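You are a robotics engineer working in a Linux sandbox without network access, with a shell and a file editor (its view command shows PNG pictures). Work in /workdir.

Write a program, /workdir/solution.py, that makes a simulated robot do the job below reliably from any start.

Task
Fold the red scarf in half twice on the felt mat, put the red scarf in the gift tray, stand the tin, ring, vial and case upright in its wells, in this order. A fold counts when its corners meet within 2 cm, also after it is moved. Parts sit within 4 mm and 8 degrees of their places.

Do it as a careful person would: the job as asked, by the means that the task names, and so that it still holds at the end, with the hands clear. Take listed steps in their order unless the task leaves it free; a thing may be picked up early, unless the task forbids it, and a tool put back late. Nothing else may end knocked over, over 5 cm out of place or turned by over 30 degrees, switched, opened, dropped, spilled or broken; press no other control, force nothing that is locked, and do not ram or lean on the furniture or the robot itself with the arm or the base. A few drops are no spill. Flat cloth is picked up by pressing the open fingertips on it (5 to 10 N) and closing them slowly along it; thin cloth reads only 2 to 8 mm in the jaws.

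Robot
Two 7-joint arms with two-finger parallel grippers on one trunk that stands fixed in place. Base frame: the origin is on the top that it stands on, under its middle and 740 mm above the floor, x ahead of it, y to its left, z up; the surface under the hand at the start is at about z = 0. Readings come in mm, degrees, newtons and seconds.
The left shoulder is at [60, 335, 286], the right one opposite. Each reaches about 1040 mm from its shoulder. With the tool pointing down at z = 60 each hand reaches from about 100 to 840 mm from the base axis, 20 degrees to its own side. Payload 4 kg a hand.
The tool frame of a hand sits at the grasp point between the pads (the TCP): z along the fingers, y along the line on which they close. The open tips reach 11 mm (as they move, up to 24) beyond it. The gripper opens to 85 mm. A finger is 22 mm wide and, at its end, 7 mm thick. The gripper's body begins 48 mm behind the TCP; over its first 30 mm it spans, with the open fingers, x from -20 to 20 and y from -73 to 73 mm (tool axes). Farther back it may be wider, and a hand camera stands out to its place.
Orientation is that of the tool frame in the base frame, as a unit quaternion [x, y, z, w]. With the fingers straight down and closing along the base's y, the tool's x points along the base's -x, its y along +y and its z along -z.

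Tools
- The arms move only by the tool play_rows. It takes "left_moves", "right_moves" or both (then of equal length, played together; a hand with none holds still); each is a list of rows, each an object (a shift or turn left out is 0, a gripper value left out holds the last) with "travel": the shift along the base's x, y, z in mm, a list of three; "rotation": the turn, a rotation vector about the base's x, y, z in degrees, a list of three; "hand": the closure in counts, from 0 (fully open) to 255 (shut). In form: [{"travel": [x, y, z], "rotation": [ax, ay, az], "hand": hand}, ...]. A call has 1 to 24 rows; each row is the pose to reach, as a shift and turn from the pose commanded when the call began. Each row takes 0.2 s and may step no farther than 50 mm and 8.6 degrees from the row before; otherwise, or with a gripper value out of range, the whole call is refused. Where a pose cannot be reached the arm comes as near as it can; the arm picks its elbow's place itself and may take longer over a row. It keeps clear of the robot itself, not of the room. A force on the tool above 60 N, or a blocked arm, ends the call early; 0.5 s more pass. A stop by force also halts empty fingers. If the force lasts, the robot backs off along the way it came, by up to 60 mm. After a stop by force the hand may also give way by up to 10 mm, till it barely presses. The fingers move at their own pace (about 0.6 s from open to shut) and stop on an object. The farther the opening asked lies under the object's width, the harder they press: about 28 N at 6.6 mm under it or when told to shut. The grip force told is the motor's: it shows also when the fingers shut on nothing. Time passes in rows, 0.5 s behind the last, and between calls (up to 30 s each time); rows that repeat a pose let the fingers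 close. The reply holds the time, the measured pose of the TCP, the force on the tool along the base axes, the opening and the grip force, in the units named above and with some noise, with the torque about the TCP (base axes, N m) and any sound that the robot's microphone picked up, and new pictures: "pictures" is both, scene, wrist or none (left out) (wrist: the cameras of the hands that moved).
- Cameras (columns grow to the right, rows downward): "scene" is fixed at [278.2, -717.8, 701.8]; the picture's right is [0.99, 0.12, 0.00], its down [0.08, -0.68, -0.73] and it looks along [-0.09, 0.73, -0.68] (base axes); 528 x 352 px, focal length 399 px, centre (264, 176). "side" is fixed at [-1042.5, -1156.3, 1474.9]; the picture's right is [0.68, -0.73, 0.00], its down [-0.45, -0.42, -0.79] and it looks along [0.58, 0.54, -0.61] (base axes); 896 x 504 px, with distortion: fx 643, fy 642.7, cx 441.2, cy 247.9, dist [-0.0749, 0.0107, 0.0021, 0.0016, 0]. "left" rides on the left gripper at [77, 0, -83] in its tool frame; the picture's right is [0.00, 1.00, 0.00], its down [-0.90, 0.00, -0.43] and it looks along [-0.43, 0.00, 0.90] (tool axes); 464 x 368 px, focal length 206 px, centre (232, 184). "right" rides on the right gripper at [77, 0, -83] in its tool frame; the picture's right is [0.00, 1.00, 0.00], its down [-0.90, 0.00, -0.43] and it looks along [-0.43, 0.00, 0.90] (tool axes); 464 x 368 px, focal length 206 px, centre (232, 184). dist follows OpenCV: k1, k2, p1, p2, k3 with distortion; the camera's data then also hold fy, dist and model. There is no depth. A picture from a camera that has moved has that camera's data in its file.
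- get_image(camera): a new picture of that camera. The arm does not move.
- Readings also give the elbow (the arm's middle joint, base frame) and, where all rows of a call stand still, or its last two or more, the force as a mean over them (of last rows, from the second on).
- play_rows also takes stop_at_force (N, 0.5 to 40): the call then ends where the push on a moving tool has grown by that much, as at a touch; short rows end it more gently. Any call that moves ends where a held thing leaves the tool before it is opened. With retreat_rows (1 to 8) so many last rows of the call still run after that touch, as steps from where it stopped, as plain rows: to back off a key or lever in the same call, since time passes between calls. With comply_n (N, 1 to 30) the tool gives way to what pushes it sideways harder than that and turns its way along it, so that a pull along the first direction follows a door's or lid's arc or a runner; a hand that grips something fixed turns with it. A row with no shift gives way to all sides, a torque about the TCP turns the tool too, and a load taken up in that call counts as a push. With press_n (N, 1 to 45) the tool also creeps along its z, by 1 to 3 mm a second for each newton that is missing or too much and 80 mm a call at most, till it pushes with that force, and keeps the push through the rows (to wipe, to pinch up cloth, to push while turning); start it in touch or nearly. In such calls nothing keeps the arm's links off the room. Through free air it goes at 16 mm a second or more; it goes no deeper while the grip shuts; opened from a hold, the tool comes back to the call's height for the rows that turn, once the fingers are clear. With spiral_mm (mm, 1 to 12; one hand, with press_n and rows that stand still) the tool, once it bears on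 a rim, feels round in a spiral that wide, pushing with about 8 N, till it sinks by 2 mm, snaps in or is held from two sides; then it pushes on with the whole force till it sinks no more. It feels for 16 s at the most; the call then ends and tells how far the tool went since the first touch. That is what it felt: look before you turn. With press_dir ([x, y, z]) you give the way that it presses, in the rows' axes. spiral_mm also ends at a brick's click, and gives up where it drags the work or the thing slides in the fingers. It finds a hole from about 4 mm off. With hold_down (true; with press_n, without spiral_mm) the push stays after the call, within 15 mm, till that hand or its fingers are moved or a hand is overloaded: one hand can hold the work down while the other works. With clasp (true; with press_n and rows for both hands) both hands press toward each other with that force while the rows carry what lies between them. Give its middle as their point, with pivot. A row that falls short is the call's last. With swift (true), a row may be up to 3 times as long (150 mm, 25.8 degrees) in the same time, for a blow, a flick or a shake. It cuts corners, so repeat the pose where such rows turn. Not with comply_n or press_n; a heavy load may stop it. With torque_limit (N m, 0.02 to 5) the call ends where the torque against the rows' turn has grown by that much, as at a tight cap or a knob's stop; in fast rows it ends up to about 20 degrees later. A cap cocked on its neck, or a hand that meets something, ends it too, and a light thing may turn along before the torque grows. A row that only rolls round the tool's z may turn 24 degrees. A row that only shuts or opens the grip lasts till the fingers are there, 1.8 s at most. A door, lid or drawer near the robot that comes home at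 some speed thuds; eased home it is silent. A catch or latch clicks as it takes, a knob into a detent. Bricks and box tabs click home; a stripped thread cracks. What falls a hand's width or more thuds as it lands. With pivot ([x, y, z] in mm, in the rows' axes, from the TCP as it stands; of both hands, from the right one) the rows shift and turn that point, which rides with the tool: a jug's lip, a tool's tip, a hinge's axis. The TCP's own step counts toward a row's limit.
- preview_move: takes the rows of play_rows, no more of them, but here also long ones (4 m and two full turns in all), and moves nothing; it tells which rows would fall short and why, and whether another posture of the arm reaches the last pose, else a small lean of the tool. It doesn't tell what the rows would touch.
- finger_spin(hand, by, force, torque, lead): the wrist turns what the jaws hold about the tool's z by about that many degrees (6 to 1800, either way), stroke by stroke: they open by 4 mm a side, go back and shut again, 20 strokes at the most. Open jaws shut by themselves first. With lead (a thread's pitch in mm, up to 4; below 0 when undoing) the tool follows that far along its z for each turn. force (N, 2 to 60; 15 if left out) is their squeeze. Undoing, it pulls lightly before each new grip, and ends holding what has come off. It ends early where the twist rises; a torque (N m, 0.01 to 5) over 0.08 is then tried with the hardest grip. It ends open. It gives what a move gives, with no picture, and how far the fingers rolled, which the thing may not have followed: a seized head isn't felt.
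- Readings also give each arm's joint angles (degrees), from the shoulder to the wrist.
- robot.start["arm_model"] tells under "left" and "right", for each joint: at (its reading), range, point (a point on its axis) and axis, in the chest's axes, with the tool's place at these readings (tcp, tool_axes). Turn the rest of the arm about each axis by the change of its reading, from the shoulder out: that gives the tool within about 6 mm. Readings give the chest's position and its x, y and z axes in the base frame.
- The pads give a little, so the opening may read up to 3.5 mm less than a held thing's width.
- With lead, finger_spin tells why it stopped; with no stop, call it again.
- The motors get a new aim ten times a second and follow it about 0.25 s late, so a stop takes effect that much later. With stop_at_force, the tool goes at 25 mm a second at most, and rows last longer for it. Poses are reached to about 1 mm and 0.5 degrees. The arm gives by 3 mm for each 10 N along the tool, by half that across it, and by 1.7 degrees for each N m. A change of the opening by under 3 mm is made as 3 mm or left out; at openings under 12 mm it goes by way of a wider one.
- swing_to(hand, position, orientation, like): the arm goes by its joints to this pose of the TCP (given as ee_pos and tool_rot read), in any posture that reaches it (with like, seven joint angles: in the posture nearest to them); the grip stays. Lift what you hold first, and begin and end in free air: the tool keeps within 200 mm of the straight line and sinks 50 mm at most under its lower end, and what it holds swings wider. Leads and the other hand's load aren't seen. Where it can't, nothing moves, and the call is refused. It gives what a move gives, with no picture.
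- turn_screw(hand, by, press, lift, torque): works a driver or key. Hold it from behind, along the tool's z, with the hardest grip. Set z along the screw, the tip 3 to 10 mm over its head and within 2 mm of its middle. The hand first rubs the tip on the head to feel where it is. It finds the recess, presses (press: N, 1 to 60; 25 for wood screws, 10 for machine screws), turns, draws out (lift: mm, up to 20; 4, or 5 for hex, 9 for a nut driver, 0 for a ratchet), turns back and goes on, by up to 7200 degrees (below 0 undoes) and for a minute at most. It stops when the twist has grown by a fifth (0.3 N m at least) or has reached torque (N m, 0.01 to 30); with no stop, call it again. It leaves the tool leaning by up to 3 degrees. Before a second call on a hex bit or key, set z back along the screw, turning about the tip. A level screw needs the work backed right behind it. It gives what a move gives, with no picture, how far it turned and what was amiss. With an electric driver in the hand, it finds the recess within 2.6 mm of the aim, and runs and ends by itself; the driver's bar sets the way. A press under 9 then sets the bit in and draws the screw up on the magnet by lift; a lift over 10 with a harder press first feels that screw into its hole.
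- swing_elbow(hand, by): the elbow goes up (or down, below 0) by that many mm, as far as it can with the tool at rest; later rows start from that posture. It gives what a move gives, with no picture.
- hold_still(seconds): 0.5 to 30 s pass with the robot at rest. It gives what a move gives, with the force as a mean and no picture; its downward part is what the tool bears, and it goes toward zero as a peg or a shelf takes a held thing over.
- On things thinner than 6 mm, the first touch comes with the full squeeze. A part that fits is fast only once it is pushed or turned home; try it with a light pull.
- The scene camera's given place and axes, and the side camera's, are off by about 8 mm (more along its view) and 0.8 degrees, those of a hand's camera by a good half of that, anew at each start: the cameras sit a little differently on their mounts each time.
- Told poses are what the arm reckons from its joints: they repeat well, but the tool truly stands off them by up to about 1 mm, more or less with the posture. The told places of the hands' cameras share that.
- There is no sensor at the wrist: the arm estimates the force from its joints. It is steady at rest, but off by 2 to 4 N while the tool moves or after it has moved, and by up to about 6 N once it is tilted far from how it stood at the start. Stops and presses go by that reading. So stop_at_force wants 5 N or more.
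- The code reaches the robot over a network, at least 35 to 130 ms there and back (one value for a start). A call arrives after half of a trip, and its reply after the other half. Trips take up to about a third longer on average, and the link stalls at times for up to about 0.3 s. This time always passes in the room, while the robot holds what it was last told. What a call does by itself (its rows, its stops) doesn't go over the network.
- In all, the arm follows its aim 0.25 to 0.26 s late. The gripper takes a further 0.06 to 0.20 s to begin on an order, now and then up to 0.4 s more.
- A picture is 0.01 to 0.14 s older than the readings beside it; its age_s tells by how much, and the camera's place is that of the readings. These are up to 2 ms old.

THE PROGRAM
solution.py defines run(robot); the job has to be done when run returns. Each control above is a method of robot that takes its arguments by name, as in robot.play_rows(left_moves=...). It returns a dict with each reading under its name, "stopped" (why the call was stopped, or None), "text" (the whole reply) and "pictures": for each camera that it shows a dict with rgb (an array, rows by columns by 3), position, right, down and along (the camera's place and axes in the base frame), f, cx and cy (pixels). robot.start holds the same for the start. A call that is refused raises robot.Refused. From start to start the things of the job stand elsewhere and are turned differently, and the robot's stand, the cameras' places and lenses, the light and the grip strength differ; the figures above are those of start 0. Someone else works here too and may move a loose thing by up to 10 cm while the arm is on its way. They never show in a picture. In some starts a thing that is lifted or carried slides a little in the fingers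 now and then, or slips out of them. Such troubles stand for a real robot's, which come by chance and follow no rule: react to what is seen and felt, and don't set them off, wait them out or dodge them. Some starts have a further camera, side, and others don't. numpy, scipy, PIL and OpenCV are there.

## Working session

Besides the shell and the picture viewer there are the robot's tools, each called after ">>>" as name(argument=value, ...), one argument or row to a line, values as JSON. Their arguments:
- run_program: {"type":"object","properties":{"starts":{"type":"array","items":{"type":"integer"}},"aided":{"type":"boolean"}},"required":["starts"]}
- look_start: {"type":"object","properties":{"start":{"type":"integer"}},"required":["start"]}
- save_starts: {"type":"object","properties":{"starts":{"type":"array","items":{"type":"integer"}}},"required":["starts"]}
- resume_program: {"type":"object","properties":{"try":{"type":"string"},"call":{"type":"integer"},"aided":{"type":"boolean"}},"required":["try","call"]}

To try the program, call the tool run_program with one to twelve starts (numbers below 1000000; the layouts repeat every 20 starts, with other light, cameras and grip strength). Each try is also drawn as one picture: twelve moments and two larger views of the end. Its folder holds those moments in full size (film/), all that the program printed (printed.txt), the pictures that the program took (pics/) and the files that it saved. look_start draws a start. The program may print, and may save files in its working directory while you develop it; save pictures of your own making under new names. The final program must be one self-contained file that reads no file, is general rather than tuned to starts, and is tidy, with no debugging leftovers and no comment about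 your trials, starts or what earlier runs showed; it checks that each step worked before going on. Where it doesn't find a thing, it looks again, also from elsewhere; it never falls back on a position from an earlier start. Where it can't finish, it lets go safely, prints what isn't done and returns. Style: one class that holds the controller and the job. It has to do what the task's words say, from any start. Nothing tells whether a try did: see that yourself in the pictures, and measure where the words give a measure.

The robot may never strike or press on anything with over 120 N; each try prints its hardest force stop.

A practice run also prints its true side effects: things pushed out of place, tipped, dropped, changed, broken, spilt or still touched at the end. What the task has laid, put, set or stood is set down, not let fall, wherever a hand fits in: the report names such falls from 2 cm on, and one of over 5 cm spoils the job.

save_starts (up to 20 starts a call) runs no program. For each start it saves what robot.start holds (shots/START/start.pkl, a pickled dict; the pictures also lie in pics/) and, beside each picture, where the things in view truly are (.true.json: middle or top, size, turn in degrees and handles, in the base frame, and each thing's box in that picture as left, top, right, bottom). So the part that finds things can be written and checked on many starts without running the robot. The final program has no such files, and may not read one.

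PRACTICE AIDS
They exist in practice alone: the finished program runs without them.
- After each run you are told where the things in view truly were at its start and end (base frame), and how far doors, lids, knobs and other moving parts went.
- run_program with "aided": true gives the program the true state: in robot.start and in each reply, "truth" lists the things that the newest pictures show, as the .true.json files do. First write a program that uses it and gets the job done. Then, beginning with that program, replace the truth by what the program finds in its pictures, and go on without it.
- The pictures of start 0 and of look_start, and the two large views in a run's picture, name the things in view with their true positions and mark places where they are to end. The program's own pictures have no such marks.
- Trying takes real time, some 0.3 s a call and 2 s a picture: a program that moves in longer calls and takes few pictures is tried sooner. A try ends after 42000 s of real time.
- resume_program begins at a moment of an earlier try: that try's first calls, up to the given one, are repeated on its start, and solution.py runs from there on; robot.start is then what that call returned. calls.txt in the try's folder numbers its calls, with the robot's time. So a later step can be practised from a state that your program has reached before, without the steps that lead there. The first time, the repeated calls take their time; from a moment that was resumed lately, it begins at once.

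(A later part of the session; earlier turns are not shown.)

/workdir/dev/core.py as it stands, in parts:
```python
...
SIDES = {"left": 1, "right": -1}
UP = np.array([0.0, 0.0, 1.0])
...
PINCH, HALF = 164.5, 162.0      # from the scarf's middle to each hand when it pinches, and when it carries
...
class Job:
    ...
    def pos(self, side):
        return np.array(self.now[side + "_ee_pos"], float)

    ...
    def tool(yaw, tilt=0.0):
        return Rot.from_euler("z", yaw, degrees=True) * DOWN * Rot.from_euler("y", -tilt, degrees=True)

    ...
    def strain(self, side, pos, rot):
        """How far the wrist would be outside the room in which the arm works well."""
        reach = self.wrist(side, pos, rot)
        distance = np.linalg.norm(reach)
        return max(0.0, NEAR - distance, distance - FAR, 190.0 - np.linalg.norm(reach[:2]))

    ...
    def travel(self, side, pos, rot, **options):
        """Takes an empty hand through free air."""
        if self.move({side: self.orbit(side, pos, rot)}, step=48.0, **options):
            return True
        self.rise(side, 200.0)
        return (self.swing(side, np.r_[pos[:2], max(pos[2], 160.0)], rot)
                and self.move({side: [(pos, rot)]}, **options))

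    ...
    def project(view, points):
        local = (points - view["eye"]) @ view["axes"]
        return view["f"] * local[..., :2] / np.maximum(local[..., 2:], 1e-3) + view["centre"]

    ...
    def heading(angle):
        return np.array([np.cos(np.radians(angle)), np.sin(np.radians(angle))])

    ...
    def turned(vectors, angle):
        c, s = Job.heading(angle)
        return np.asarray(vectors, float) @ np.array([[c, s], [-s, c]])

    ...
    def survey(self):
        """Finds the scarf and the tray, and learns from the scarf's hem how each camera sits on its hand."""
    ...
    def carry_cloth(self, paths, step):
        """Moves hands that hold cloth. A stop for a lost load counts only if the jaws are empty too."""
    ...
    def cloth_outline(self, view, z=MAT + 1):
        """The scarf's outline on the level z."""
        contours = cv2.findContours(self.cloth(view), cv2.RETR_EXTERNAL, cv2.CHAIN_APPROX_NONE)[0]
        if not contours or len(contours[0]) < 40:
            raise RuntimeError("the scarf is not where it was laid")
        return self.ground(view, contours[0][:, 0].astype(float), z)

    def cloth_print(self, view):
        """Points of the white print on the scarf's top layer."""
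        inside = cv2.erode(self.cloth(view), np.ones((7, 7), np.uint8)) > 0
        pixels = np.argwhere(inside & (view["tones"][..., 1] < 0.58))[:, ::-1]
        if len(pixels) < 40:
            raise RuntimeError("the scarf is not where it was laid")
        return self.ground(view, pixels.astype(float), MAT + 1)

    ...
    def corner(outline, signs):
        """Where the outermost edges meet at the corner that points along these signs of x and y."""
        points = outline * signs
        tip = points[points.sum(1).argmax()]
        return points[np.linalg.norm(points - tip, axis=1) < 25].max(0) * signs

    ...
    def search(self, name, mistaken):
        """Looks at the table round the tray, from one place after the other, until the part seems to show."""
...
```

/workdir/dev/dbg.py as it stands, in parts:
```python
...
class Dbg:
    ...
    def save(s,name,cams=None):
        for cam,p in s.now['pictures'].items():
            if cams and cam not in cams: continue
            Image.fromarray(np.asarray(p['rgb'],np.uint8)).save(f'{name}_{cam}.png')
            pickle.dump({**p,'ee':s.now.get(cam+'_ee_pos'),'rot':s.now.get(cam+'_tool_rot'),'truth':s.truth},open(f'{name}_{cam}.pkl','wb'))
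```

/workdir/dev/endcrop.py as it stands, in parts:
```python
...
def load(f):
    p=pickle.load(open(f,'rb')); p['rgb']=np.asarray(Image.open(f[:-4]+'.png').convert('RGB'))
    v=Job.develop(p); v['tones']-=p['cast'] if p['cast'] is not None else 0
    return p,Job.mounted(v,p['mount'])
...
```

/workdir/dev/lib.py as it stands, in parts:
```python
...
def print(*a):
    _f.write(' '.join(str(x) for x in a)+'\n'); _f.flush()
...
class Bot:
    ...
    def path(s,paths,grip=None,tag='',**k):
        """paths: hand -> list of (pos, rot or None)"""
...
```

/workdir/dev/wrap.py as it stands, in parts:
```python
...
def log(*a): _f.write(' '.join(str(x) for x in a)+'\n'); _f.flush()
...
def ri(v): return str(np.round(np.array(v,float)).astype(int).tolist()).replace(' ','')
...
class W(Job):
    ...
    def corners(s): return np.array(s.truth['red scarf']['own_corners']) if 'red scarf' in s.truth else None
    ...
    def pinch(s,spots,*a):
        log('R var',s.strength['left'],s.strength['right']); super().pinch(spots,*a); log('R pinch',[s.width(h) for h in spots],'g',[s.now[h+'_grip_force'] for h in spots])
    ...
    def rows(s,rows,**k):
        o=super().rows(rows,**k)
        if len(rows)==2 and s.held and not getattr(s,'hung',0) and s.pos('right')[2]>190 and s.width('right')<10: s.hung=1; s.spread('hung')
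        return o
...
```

View /workdir/t1.png

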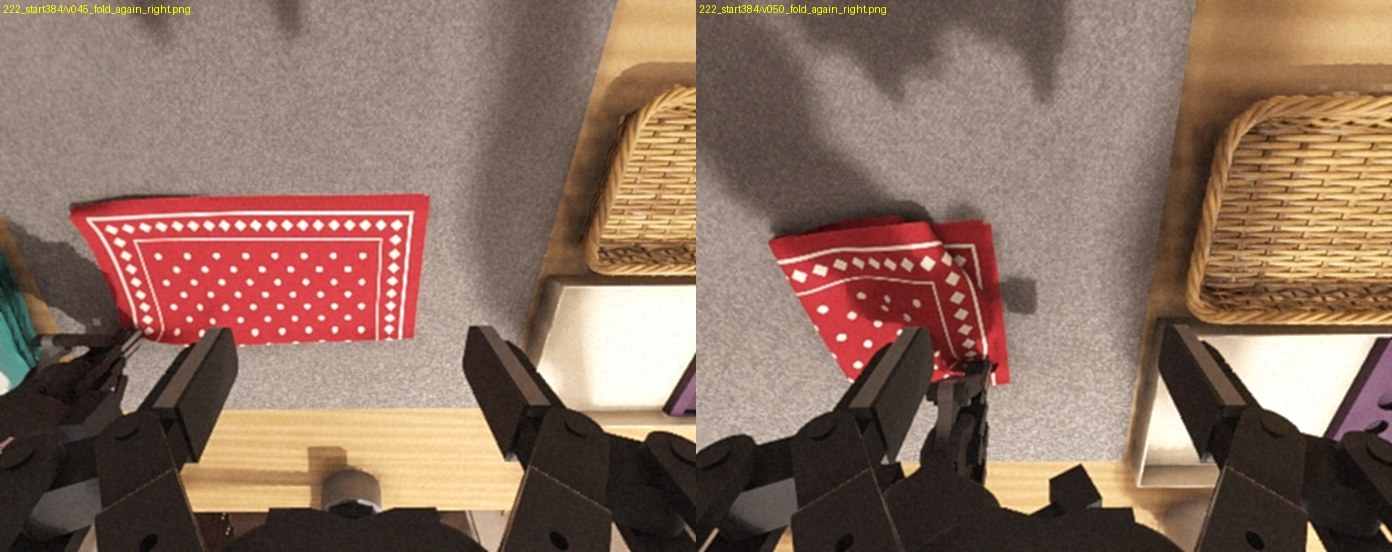

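```bash
cd /workdir && cat > bias.py <<'E'
import sys,glob,re,json,numpy as np
from scipy.optimize import minimize
L=[];S=[];F=[];N=[]
for r in sys.argv[1:]:
  for f in sorted(glob.glob(f'runs/{r}_start*/log.txt')):
    D={}
    for l in open(f):
        if l.startswith('R var'): s=float(l.split()[2])
        m=re.search(r'^R (flip|laid|tray|lifted).*?(\[\[.*?\]\]) z (\S+) max (\d+)',l)
        if m:
            C=np.array(json.loads(m.group(2))); D.setdefault(m.group(1),np.c_[C-C[2],json.loads(m.group(3))])
    k='tray' if r!='221' else 'laid'
    if k in D and 'laid' in D and np.abs(D['flip'][:,:2]).max()<30: L.append(D[k]); S.append(s); F.append(D['flip']); N.append(f[5:-8])
L=np.array(L,float); F=np.array(F,float); S=np.array(S); np.set_printoptions(precision=1,suppress=True,linewidth=150)
sp=lambda L:np.linalg.norm(L[:,:,None]-L[:,None],axis=3).max((1,2))
print(len(L),'mean',L.mean(0).tolist()); print('sd',L.std(0).round(1).tolist()); print(np.sort(sp(L)))
print('flip mean',F.mean(0).round(1).tolist(),'sd',F.std(0).round(1).tolist())
def sh(x,mode):
    M=L.copy(); M[:,[0,3],:2]+=x[:2]
    if mode>0: M[:,1,:2]+=x[2:4]
    if mode>1: M[:,0,:2]+=x[4:6]
    return M
for mode in (0,1,2):
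    r=minimize(lambda x:np.mean(sp(sh(x,mode))**4),np.zeros(6),method='Powell'); s=sp(sh(r.x,mode)); print(mode,r.x,s.mean().round(1),(s>20).sum(),(s>18).sum())
s=sp(L); print('now',s.mean(),(s>20).sum(),(s>18).sum())
Z=L.copy(); Z[...,2]=0; s2=sp(Z); print('2D',s2.mean(),(s2>20).sum())
for k in range(4): print(k,'corr with strength',[round(np.corrcoef(S,L[:,k,i])[0,1],2) for i in range(3) if L[:,k,i].std()>0])
print('spread vs strength',np.corrcoef(S,s)[0,1])
E
python3 bias.py 218 220 221 222; python3 bias.py 222 | head -3
```

```text
44 mean [[5.7272727272727275, 4.454545454545454, 8.818181818181818], [3.5, 8.272727272727273, 4.2727272727272725], [0.0, 0.0, 5.0], [1.2045454545454546, 5.363636363636363, 7.409090909090909]]
sd [[7.1, 4.8, 4.4], [4.2, 2.9, 0.7], [0.0, 0.0, 1.0], [7.1, 4.9, 3.4]]
[ 6.8  7.1  8.3  8.3  8.3  9.2  9.3  9.4  9.8 10.3 11.4 11.7 12.  12.1 12.2 12.7 13.  13.2 13.5 14.2 14.2 14.2 14.5 14.9 15.2 15.2 15.7 15.8 16.
 16.  16.2 17.2 17.5 18.4 18.5 18.9 19.7 21.5 21.8 22.  22.6 24.8 25.8 27.7]
flip mean [[6.9, 3.8, 6.3], [-1.3, 2.9, 3.0], [0.0, 0.0, 3.8], [3.1, 5.3, 5.3]] sd [[3.8, 4.1, 4.1], [3.6, 2.2, 0.0], [0.0, 0.0, 0.9], [6.2, 5.2, 2.6]]
0 [-0.5 -0.   0.   0.   0.   0. ] 14.9 7 10
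1 [-2.5 -2.7 -2.5 -6.2  0.   0. ] 13.1 5 7
2 [-0.2 -4.1 -1.9 -6.8 -2.9  1.8] 12.8 5 8
now 14.934173936299482 7 11
2D 14.140698879676258 5
0 corr with strength [np.float64(-0.02), np.float64(0.05), np.float64(0.11)]
1 corr with strength [np.float64(-0.04), np.float64(0.1), np.float64(0.31)]
2 corr with strength [np.float64(0.22)]
3 corr with strength [np.float64(-0.11), np.float64(-0.17), np.float64(0.12)]
spread vs strength 0.10279205572235929
11 mean [[4.7272727272727275, 5.363636363636363, 8.363636363636363], [2.909090909090909, 8.090909090909092, 4.363636363636363], [0.0, 0.0, 5.181818181818182], [1.8181818181818181, 6.818181818181818, 6.454545454545454]]
sd [[6.7, 3.8, 5.0], [4.0, 1.6, 0.6], [0.0, 0.0, 0.9], [5.1, 4.2, 2.6]]
[ 6.8  7.1  8.3 11.7 12.  12.1 14.2 15.7 17.5 18.5 22. ]
```

```bash
cd /workdir && cat > geo2.py <<'E'
import sys,glob,re,json,pickle,numpy as np,itertools
sys.path.insert(0,'dev'); from endcrop import *
j=Job.__new__(Job); M=[]; N=[]
for r in sys.argv[1:]:
  for d in sorted(glob.glob(f'runs/{r}_start*')):
    fs=sorted(glob.glob(d+'/v*fold_again_right.pkl')); D={}; n=0; hand=None; H=[]; R=None
    for l in open(d+'/log.txt'):
        m=re.search(r'fold_again \].* l(\[.*?\]) F',l)
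        if m: hand=np.array(json.loads(m.group(1)))
        m=re.search(r'fold_again \].* r(\[.*?\]) F',l)
        if m and R is None: R=np.array(json.loads(m.group(1)))
        if l.startswith('R var'): st=float(l.split()[2])
        m=re.search(r'^R (flip|laid|ahead|lifted).*?(\[\[.*?\]\]) z (\S+) max (\d+)',l)
        if m:
            C=np.array(json.loads(m.group(2))); C=np.c_[C-C[2],json.loads(m.group(3))]
            if m.group(1)=='ahead': D['ahead']=C; n+=1; H.append(hand)
            else: D.setdefault(m.group(1),C)
    if 'laid' not in D or not fs or not n: continue
    p,v=load(fs[0]); o=j.cloth_outline(v); near=j.corner(o,(1,-1)); far=j.corner(o,(1,1)); K=j.corner(o,(-1,-1))
    p,v=load(fs[-1]); pr=j.corner(j.cloth_print(v),(1,-1))
    f2=sorted(glob.glob(d+'/v*crease_ends_right.pkl'))[0]; p2,v2=load(f2); pr2=j.corner(j.cloth_print(v2),(1,-1))
    top=lambda C:((C[0]+C[3])/2)[:2]
    L=D['laid']
    if np.linalg.norm(L[0,:2]-L[3,:2])<20: M.append([n>1,*(H[-1]-R)[:2],*(near-R[:2]),far[0]-R[0],far[1]-R[1]-324,*(pr-near),H[0][0]-H[-1][0],st,*(pr2-near),*top(D['flip']),*top(L)])
names='pulled hx hy nx ny fx fy prx pry pull st ax ay tx ty X Y'.split()
M=np.array(M,float); np.set_printoptions(precision=2,suppress=True,linewidth=170); print(len(M),names); print(M.mean(0)); print(M.std(0)); print(np.corrcoef(M.T)[-2:])
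for top in (11,13,15):
 for k in (-2,-1):
  for size in (1,2,3):
    res=[]
    for cols in itertools.combinations(range(top),size):
        A=np.c_[M[:,cols]-M[:,cols].mean(0),np.ones(len(M))]; c=np.linalg.lstsq(A,M[:,k],rcond=None)[0]
        h=np.diag(A@np.linalg.pinv(A)); res.append((np.sqrt(np.mean(((A@c-M[:,k])/(1-h))**2)),[names[i] for i in cols],c))
    b=min(res,key=lambda r:r[0]); print(top,names[k],round(b[0],1),b[1],b[2])
E
python3 geo2.py 220 221 222
```

```text
34 ['pulled', 'hx', 'hy', 'nx', 'ny', 'fx', 'fy', 'prx', 'pry', 'pull', 'st', 'ax', 'ay', 'tx', 'ty', 'X', 'Y']
[  0.76  11.64  -0.01 158.8  -20.33 159.98  16.8   -9.8   20.79   5.21  24.92  -6.53  21.02   5.63   5.26   3.46   5.51]
[0.42 6.11 2.95 4.48 3.06 2.67 3.34 1.95 3.04 4.13 5.94 2.7  2.76 4.79 3.51 6.94 4.08]
[[-0.51  0.51  0.08  0.36  0.4   0.22  0.05  0.51 -0.48 -0.58 -0.01  0.73 -0.32  0.89  0.14  1.    0.62]
 [-0.08  0.3  -0.36  0.21 -0.1   0.01 -0.01  0.12  0.15 -0.18  0.13  0.35  0.28  0.57  0.69  0.62  1.  ]]
11 X 6.0 ['pull'] [-0.97  3.46]
11 X 5.9 ['prx', 'pull'] [ 1.17 -0.75  3.46]
11 X 5.8 ['pulled', 'prx', 'st'] [-7.43  1.73  0.38  3.46]
11 Y 4.0 ['hy'] [-0.49  5.51]
11 Y 3.9 ['hx', 'ny'] [ 0.44 -0.72  5.51]
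11 Y 3.6 ['hx', 'ny', 'st'] [ 0.59 -1.01  0.29  5.51]
13 X 5.1 ['ax'] [1.88 3.46]
13 X 4.5 ['fx', 'ax'] [0.87 2.01 3.46]
13 X 4.6 ['ny', 'fx', 'ax'] [0.16 0.81 1.94 3.46]
13 Y 4.0 ['hy'] [-0.49  5.51]
13 Y 3.5 ['pry', 'ax'] [0.95 1.25 5.51]
13 Y 3.5 ['hx', 'pry', 'ax'] [0.2  1.05 1.04 5.51]
15 X 3.4 ['tx'] [1.29 3.46]
15 X 3.4 ['tx', 'ty'] [ 1.36 -0.29  3.46]
15 X 3.2 ['pry', 'tx', 'ty'] [ 0.76  1.71 -0.78  3.46]
15 Y 3.2 ['ty'] [0.8  5.51]
15 Y 2.8 ['tx', 'ty'] [0.34 0.66 5.51]
15 Y 2.8 ['pry', 'tx', 'ty'] [0.32 0.49 0.45 5.51]
```

```bash
cd /workdir && cat > short.py <<'E'
import sys,glob,re,json,pickle,numpy as np
sys.path.insert(0,'dev'); from endcrop import *
j=Job.__new__(Job); out=[]
for r in sys.argv[1:]:
  for d in sorted(glob.glob(f'runs/{r}_start*')):
    fs=sorted(glob.glob(d+'/v*fold_again_right.pkl')); R=None; rid=[]; SS=[]
    if not fs: continue
    for l in open(d+'/log.txt'):
        m=re.search(r'fold_again \].* r(\[.*?\]) F',l)
        if m and R is None: R=np.array(json.loads(m.group(1)))
        if l.startswith('R lay1'): lay=json.loads(l.split()[2])
        if l.startswith('R var'): st=float(l.split()[2])
        if l.startswith('R ridge'): rid.append(float(l.split()[3]))
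        m=re.search(r'fold_once \].* S(\[\[.*?\]\])',l)
        if m: SS.append(np.array(json.loads(m.group(1))))
    p,v=load(fs[0])
    g=np.dstack([*np.meshgrid(np.arange(70,-40,-.5),np.arange(70,-40,-.5),indexing='ij'),np.full((220,220),4.)])+[R[0],R[1],0]
    P=Job.project(v,g).astype(np.float32); im=Image.fromarray(cv2.remap(p['rgb'],P[...,0],P[...,1],cv2.INTER_CUBIC)); ImageDraw.Draw(im).text((2,2),d[5:].replace('start','')+' '+str(lay),fill='yellow')
    out.append((lay[1]-lay[2],im,f"{d[5:].replace('start','')} {lay} s{st:.0f} {rid} R{R[:2].round()} "+' '.join(str((S[1]-S[2]).tolist())+'z%d'%S[2,2] for S in SS)))
out.sort(key=lambda t:t[0])
for o in out: print(o[2])
ims=[o[1] for o in out[:9]+out[-15:-6]]; W=Image.new('RGB',(220*6,220*3))
for k,i in enumerate(ims): W.paste(i,(220*(k%6),220*(k//6)))
W.save('t1.png')
E
python3 short.py 218 220 221 222
```

```text
220_338 [161, 145, 158, 164] s29 [5.9, 5.3] R[332. 168.] [-25, 5, -3]z45 [-43, 6, -3]z46 [-13, 0, 0]z3
222_382 [163, 147, 160, 163] s31 [7.0, 5.4] R[332. -33.] [-53, 4, -4]z47 [-50, 3, -3]z46 [-13, -2, 0]z3
221_329 [158, 148, 160, 162] s17 [5.6, 2.8] R[ 332. -140.] [-38, 4, -2]z49 [-39, 4, -2]z49 [-12, -1, 0]z3
220_349 [161, 152, 163, 163] s33 [5.8, 5.1] R[ 332. -149.] [-48, 5, -2]z48 [-47, 4, -2]z48 [-11, -1, -1]z4
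222_385 [164, 145, 156, 164] s26 [6.9, 5.4] R[332. 166.] [0, 3, -5]z48 [0, 3, -6]z49 [-11, -1, -1]z4
222_391 [157, 146, 157, 162] s32 [6.4, 5.5] R[332. -62.] [-30, 4, -6]z49 [-35, 4, -5]z48 [-11, 0, -1]z4
221_324 [161, 147, 157, 163] s19 [4.4, 6.6] R[332. -62.] [-25, 4, -6]z50 [-36, 3, -4]z48 [-10, -1, 0]z3
221_323 [157, 148, 156, 160] s32 [5.4, 5.2] R[333. 166.] [0, 5, -2]z47 [0, 4, -3]z48 [-8, 2, -1]z4
221_369 [159, 159, 164, 162] s29 [6.3, 7.3] R[ 333. -139.] [0, 2, -5]z49 [0, 2, -5]z49 [-5, 1, -1]z4
220_329 [160, 144, 148, 158] s17 [5.9, 2.1, 2.2, 3.7] R[ 332. -149.] [-9, 1, -2]z61 [-9, 1, -2]z61 [-4, 0, 0]z3
221_326 [161, 160, 163, 163] s36 [5.2, 5.8] R[332. -87.] [-1, 1, -6]z49 [0, 2, -5]z48 [-3, 1, -1]z4
222_386 [160, 160, 163, 161] s28 [5.8, 5.5] R[332. -90.] [-35, -4, -5]z51 [-41, -4, -2]z49 [-3, 0, -1]z4
220_1026 [162, 162, 164, 164] s34 [4.7, 5.7] R[333. -98.] [-33, 4, -5]z50 [-31, 4, -5]z50 [-2, 1, -1]z4
220_1028 [157, 161, 163, 162] s25 [3.9, 4.2] R[332. 166.] [-33, 6, -4]z46 [-26, 6, -3]z45 [-2, 3, -1]z4
220_1031 [162, 163, 165, 162] s34 [8.1, 6.5] R[333. -62.] [-9, 1, -4]z46 [-11, 1, -4]z47 [-2, 2, -1]z4
221_327 [162, 161, 163, 162] s17 [6.5, 4.7] R[333. 166.] [-9, 2, -3]z46 [-4, 1, -3]z46 [-2, 1, -1]z4
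221_328 [162, 160, 162, 163] s24 [6.6, 4.2] R[332. 166.] [-13, 5, -2]z47 [-10, 4, -2]z47 [-2, 2, 0]z3
222_389 [157, 162, 164, 159] s20 [4.5, 5.2] R[ 331. -138.] [-39, 4, -8]z52 [-41, 5, -5]z49 [-2, 2, -1]z4
220_1029 [159, 162, 163, 161] s24 [5.7, 5.7] R[ 332. -150.] [-3, 2, -5]z49 [-2, 2, -5]z49 [-1, 2, -1]z4
220_332 [156, 161, 162, 160] s18 [5.8, 6.8] R[332. -62.] [-5, 2, -4]z48 [-9, 2, -3]z47 [-1, 3, 0]z5
220_335 [162, 159, 160, 164] s21 [7.2, 4.4] R[332. -62.] [-6, 2, -4]z51 [-4, 2, -4]z51 [-1, 2, -1]z5
220_339 [162, 162, 163, 163] s27 [6.5, 7.7] R[332. -62.] [-39, 3, -4]z47 [-29, 2, -4]z47 [-1, 1, -1]z4
221_259 [162, 161, 162, 163] s31 [5.7, 5.4] R[332. -62.] [-8, 2, -4]z47 [-5, 1, -4]z47 [-1, 1, -1]z4
221_349 [163, 146, 147, 164] s33 [6.8, 2.1, 4.3] R[ 333. -139.] [-6, 4, -7]z61 [-7, 4, -8]z61 [-1, 3, -1]z4
222_383 [155, 148, 149, 156] s22 [8.2, 4.8] R[331. 166.] [-60, 5, 2]z54 [-62, 4, 1]z54 [-1, 4, -1]z4
221_1020 [159, 160, 160, 162] s19 [8.8, 5.6] R[333. 165.] [-22, 3, -2]z46 [-16, 3, -3]z48 [0, 5, 0]z3
222_387 [147, 159, 159, 155] s16 [8.1, 2.8] R[333. 166.] [-4, 4, -3]z49 [-8, 3, -2]z49 [0, 5, 0]z3
222_388 [162, 162, 162, 163] s23 [5.7, 5.2] R[332. 167.] [-11, 3, -5]z46 [-8, 2, -5]z46 [0, 1, -1]z4
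221_322 [148, 162, 161, 158] s30 [6.0, 5.3] R[331. -35.] [-7, 5, -6]z47 [-3, 5, -6]z47 [1, 6, 0]z3
222_380 [160, 161, 160, 162] s26 [8.4, 6.1] R[333. 166.] [-52, 6, -7]z51 [-43, 4, -8]z51 [1, 3, 0]z4
220_1023 [156, 160, 158, 158] s17 [9.4, 5.3] R[332. 166.] [-22, 7, -5]z54 [-19, 7, -6]z54 [2, 5, 0]z4
221_258 [159, 158, 156, 158] s18 [6.7, 6.2] R[333. 165.] [-45, 1, -2]z51 [-52, 2, 0]z51 [2, 2, -1]z4
222_381 [155, 156, 154, 158] s23 [8.7, 6.2] R[333. 166.] [-46, 3, -8]z55 [-38, 3, -5]z53 [2, 3, -1]z4
222_384 [146, 162, 160, 155] s32 [7.8, 5.1] R[332. -62.] [-16, 3, -6]z47 [-14, 2, -5]z47 [2, 6, 0]z3
220_1020 [156, 156, 153, 156] s19 [8.6, 5.2] R[332. 166.] [-51, 3, -3]z56 [-50, 3, -1]z53 [3, 3, -1]z4
222_390 [155, 159, 155, 161] s30 [6.4, 5.3] R[332. 167.] [-53, 3, -2]z52 [-58, 4, -1]z52 [4, 6, -7]z10
```

View /workdir/t1.png

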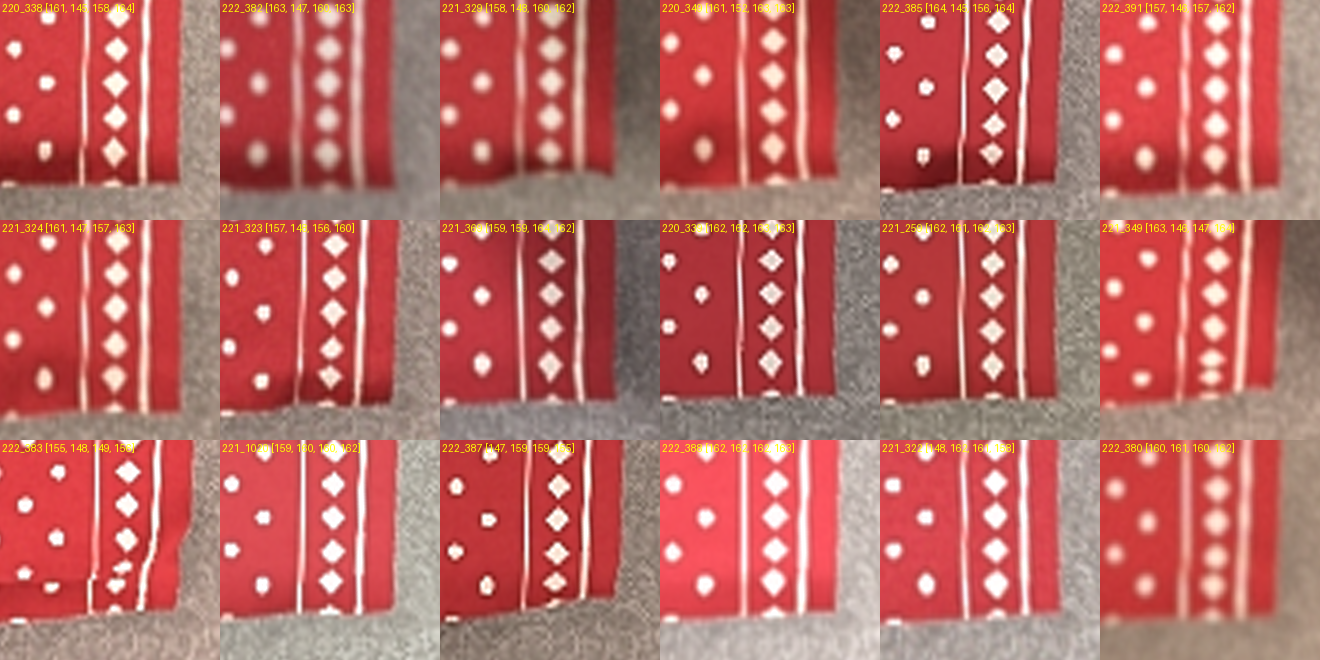

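```bash
cd /workdir && cat > dev/exp31.py <<'E'
from wrap import *
V={0:((255,50,3),(280,36,0)),
   1:((255,50,18),(280,36,15)),
   2:((255,58,3),(280,45,0)),
   3:((225,55,6),(250,36,0),(280,33,0)),
   4:((262,75,5),(280,36,0))}
class X(W):
    def cloth_only(s):
        s.survey()
        middle, angle = s.scarf["left"][:2], s.scarf["left"][2]
        spots = {side: s.scarf[side][:2] + s.turned([0, sign * PINCH], s.scarf[side][2]) for side, sign in SIDES.items()}
        for side, sign in SIDES.items(): s.travel(side, np.r_[spots[side], 130.0], s.tool(angle + 180 + 90 * sign))
        s.pinch(spots, angle)
        def both(waypoints):
            paths = {side: [] for side in SIDES}
            for point, z, lean in waypoints:
                for side, sign in SIDES.items():
                    for l in np.linspace(lean,0,11):
                        turn = Rot.from_rotvec(np.r_[s.heading(angle - 90), 0] * np.radians(l))
                        place = np.r_[point + s.turned([0, sign * HALF], angle), z - 20] + 20 * turn.apply(UP)
                        rot=turn * s.tool(angle + 180 + 90 * sign)
                        if z>100 or s.strain(side,place,rot)<10: break
                    paths[side].append((place, rot))
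            return paths
        hang = middle + s.turned([612.0 - middle[0], np.clip(100.0 - middle[1], -25, 120)], angle)
        back = -s.heading(angle)
        go=lambda pts,step: s.carry_cloth(both([(hang + back * run, z, lean) for run, z, lean in pts]), step)
        def note(tag):
            C=s.corners(); x=s.pos('right')[0]; log('R',tag,ri(C[:,0]-x),'d',ri(C[0]-C[3]),ri(C[1]-C[2]),'z',ri(C[:,2]))
        s.carry_cloth(both([(middle, 100, 0), (middle, 235, 5), (hang, 235, 20)]), 35.0)
        order=[0,0,1,2,3,4,0,1,2]
        for k,v in enumerate(order):
            if k: go(((200,150,10),(90,235,20),(0,235,20)),45.)
            s.rows({side: [{}] * 3 for side in SIDES}); note('hang')
            if k==1:
                go(((30, 222, 20), (55, 190, 20),(155,120,11.5)),25.); note('s155')
                go(((205,85,7),),25.); note('s205'); go(((255,50,3),),25.); note('s255'); go(((280,36,0),),25.); note('V0s')
            else: go(((30, 222, 20), (55, 190, 20))+V[v],25.); note(f'V{v}')
E
cat > solution.py <<'E'
import sys; sys.path.insert(0,'/workdir/dev')
from exp31 import *
def run(robot): X(robot).cloth_only()
E
```

```text
(no output)
```

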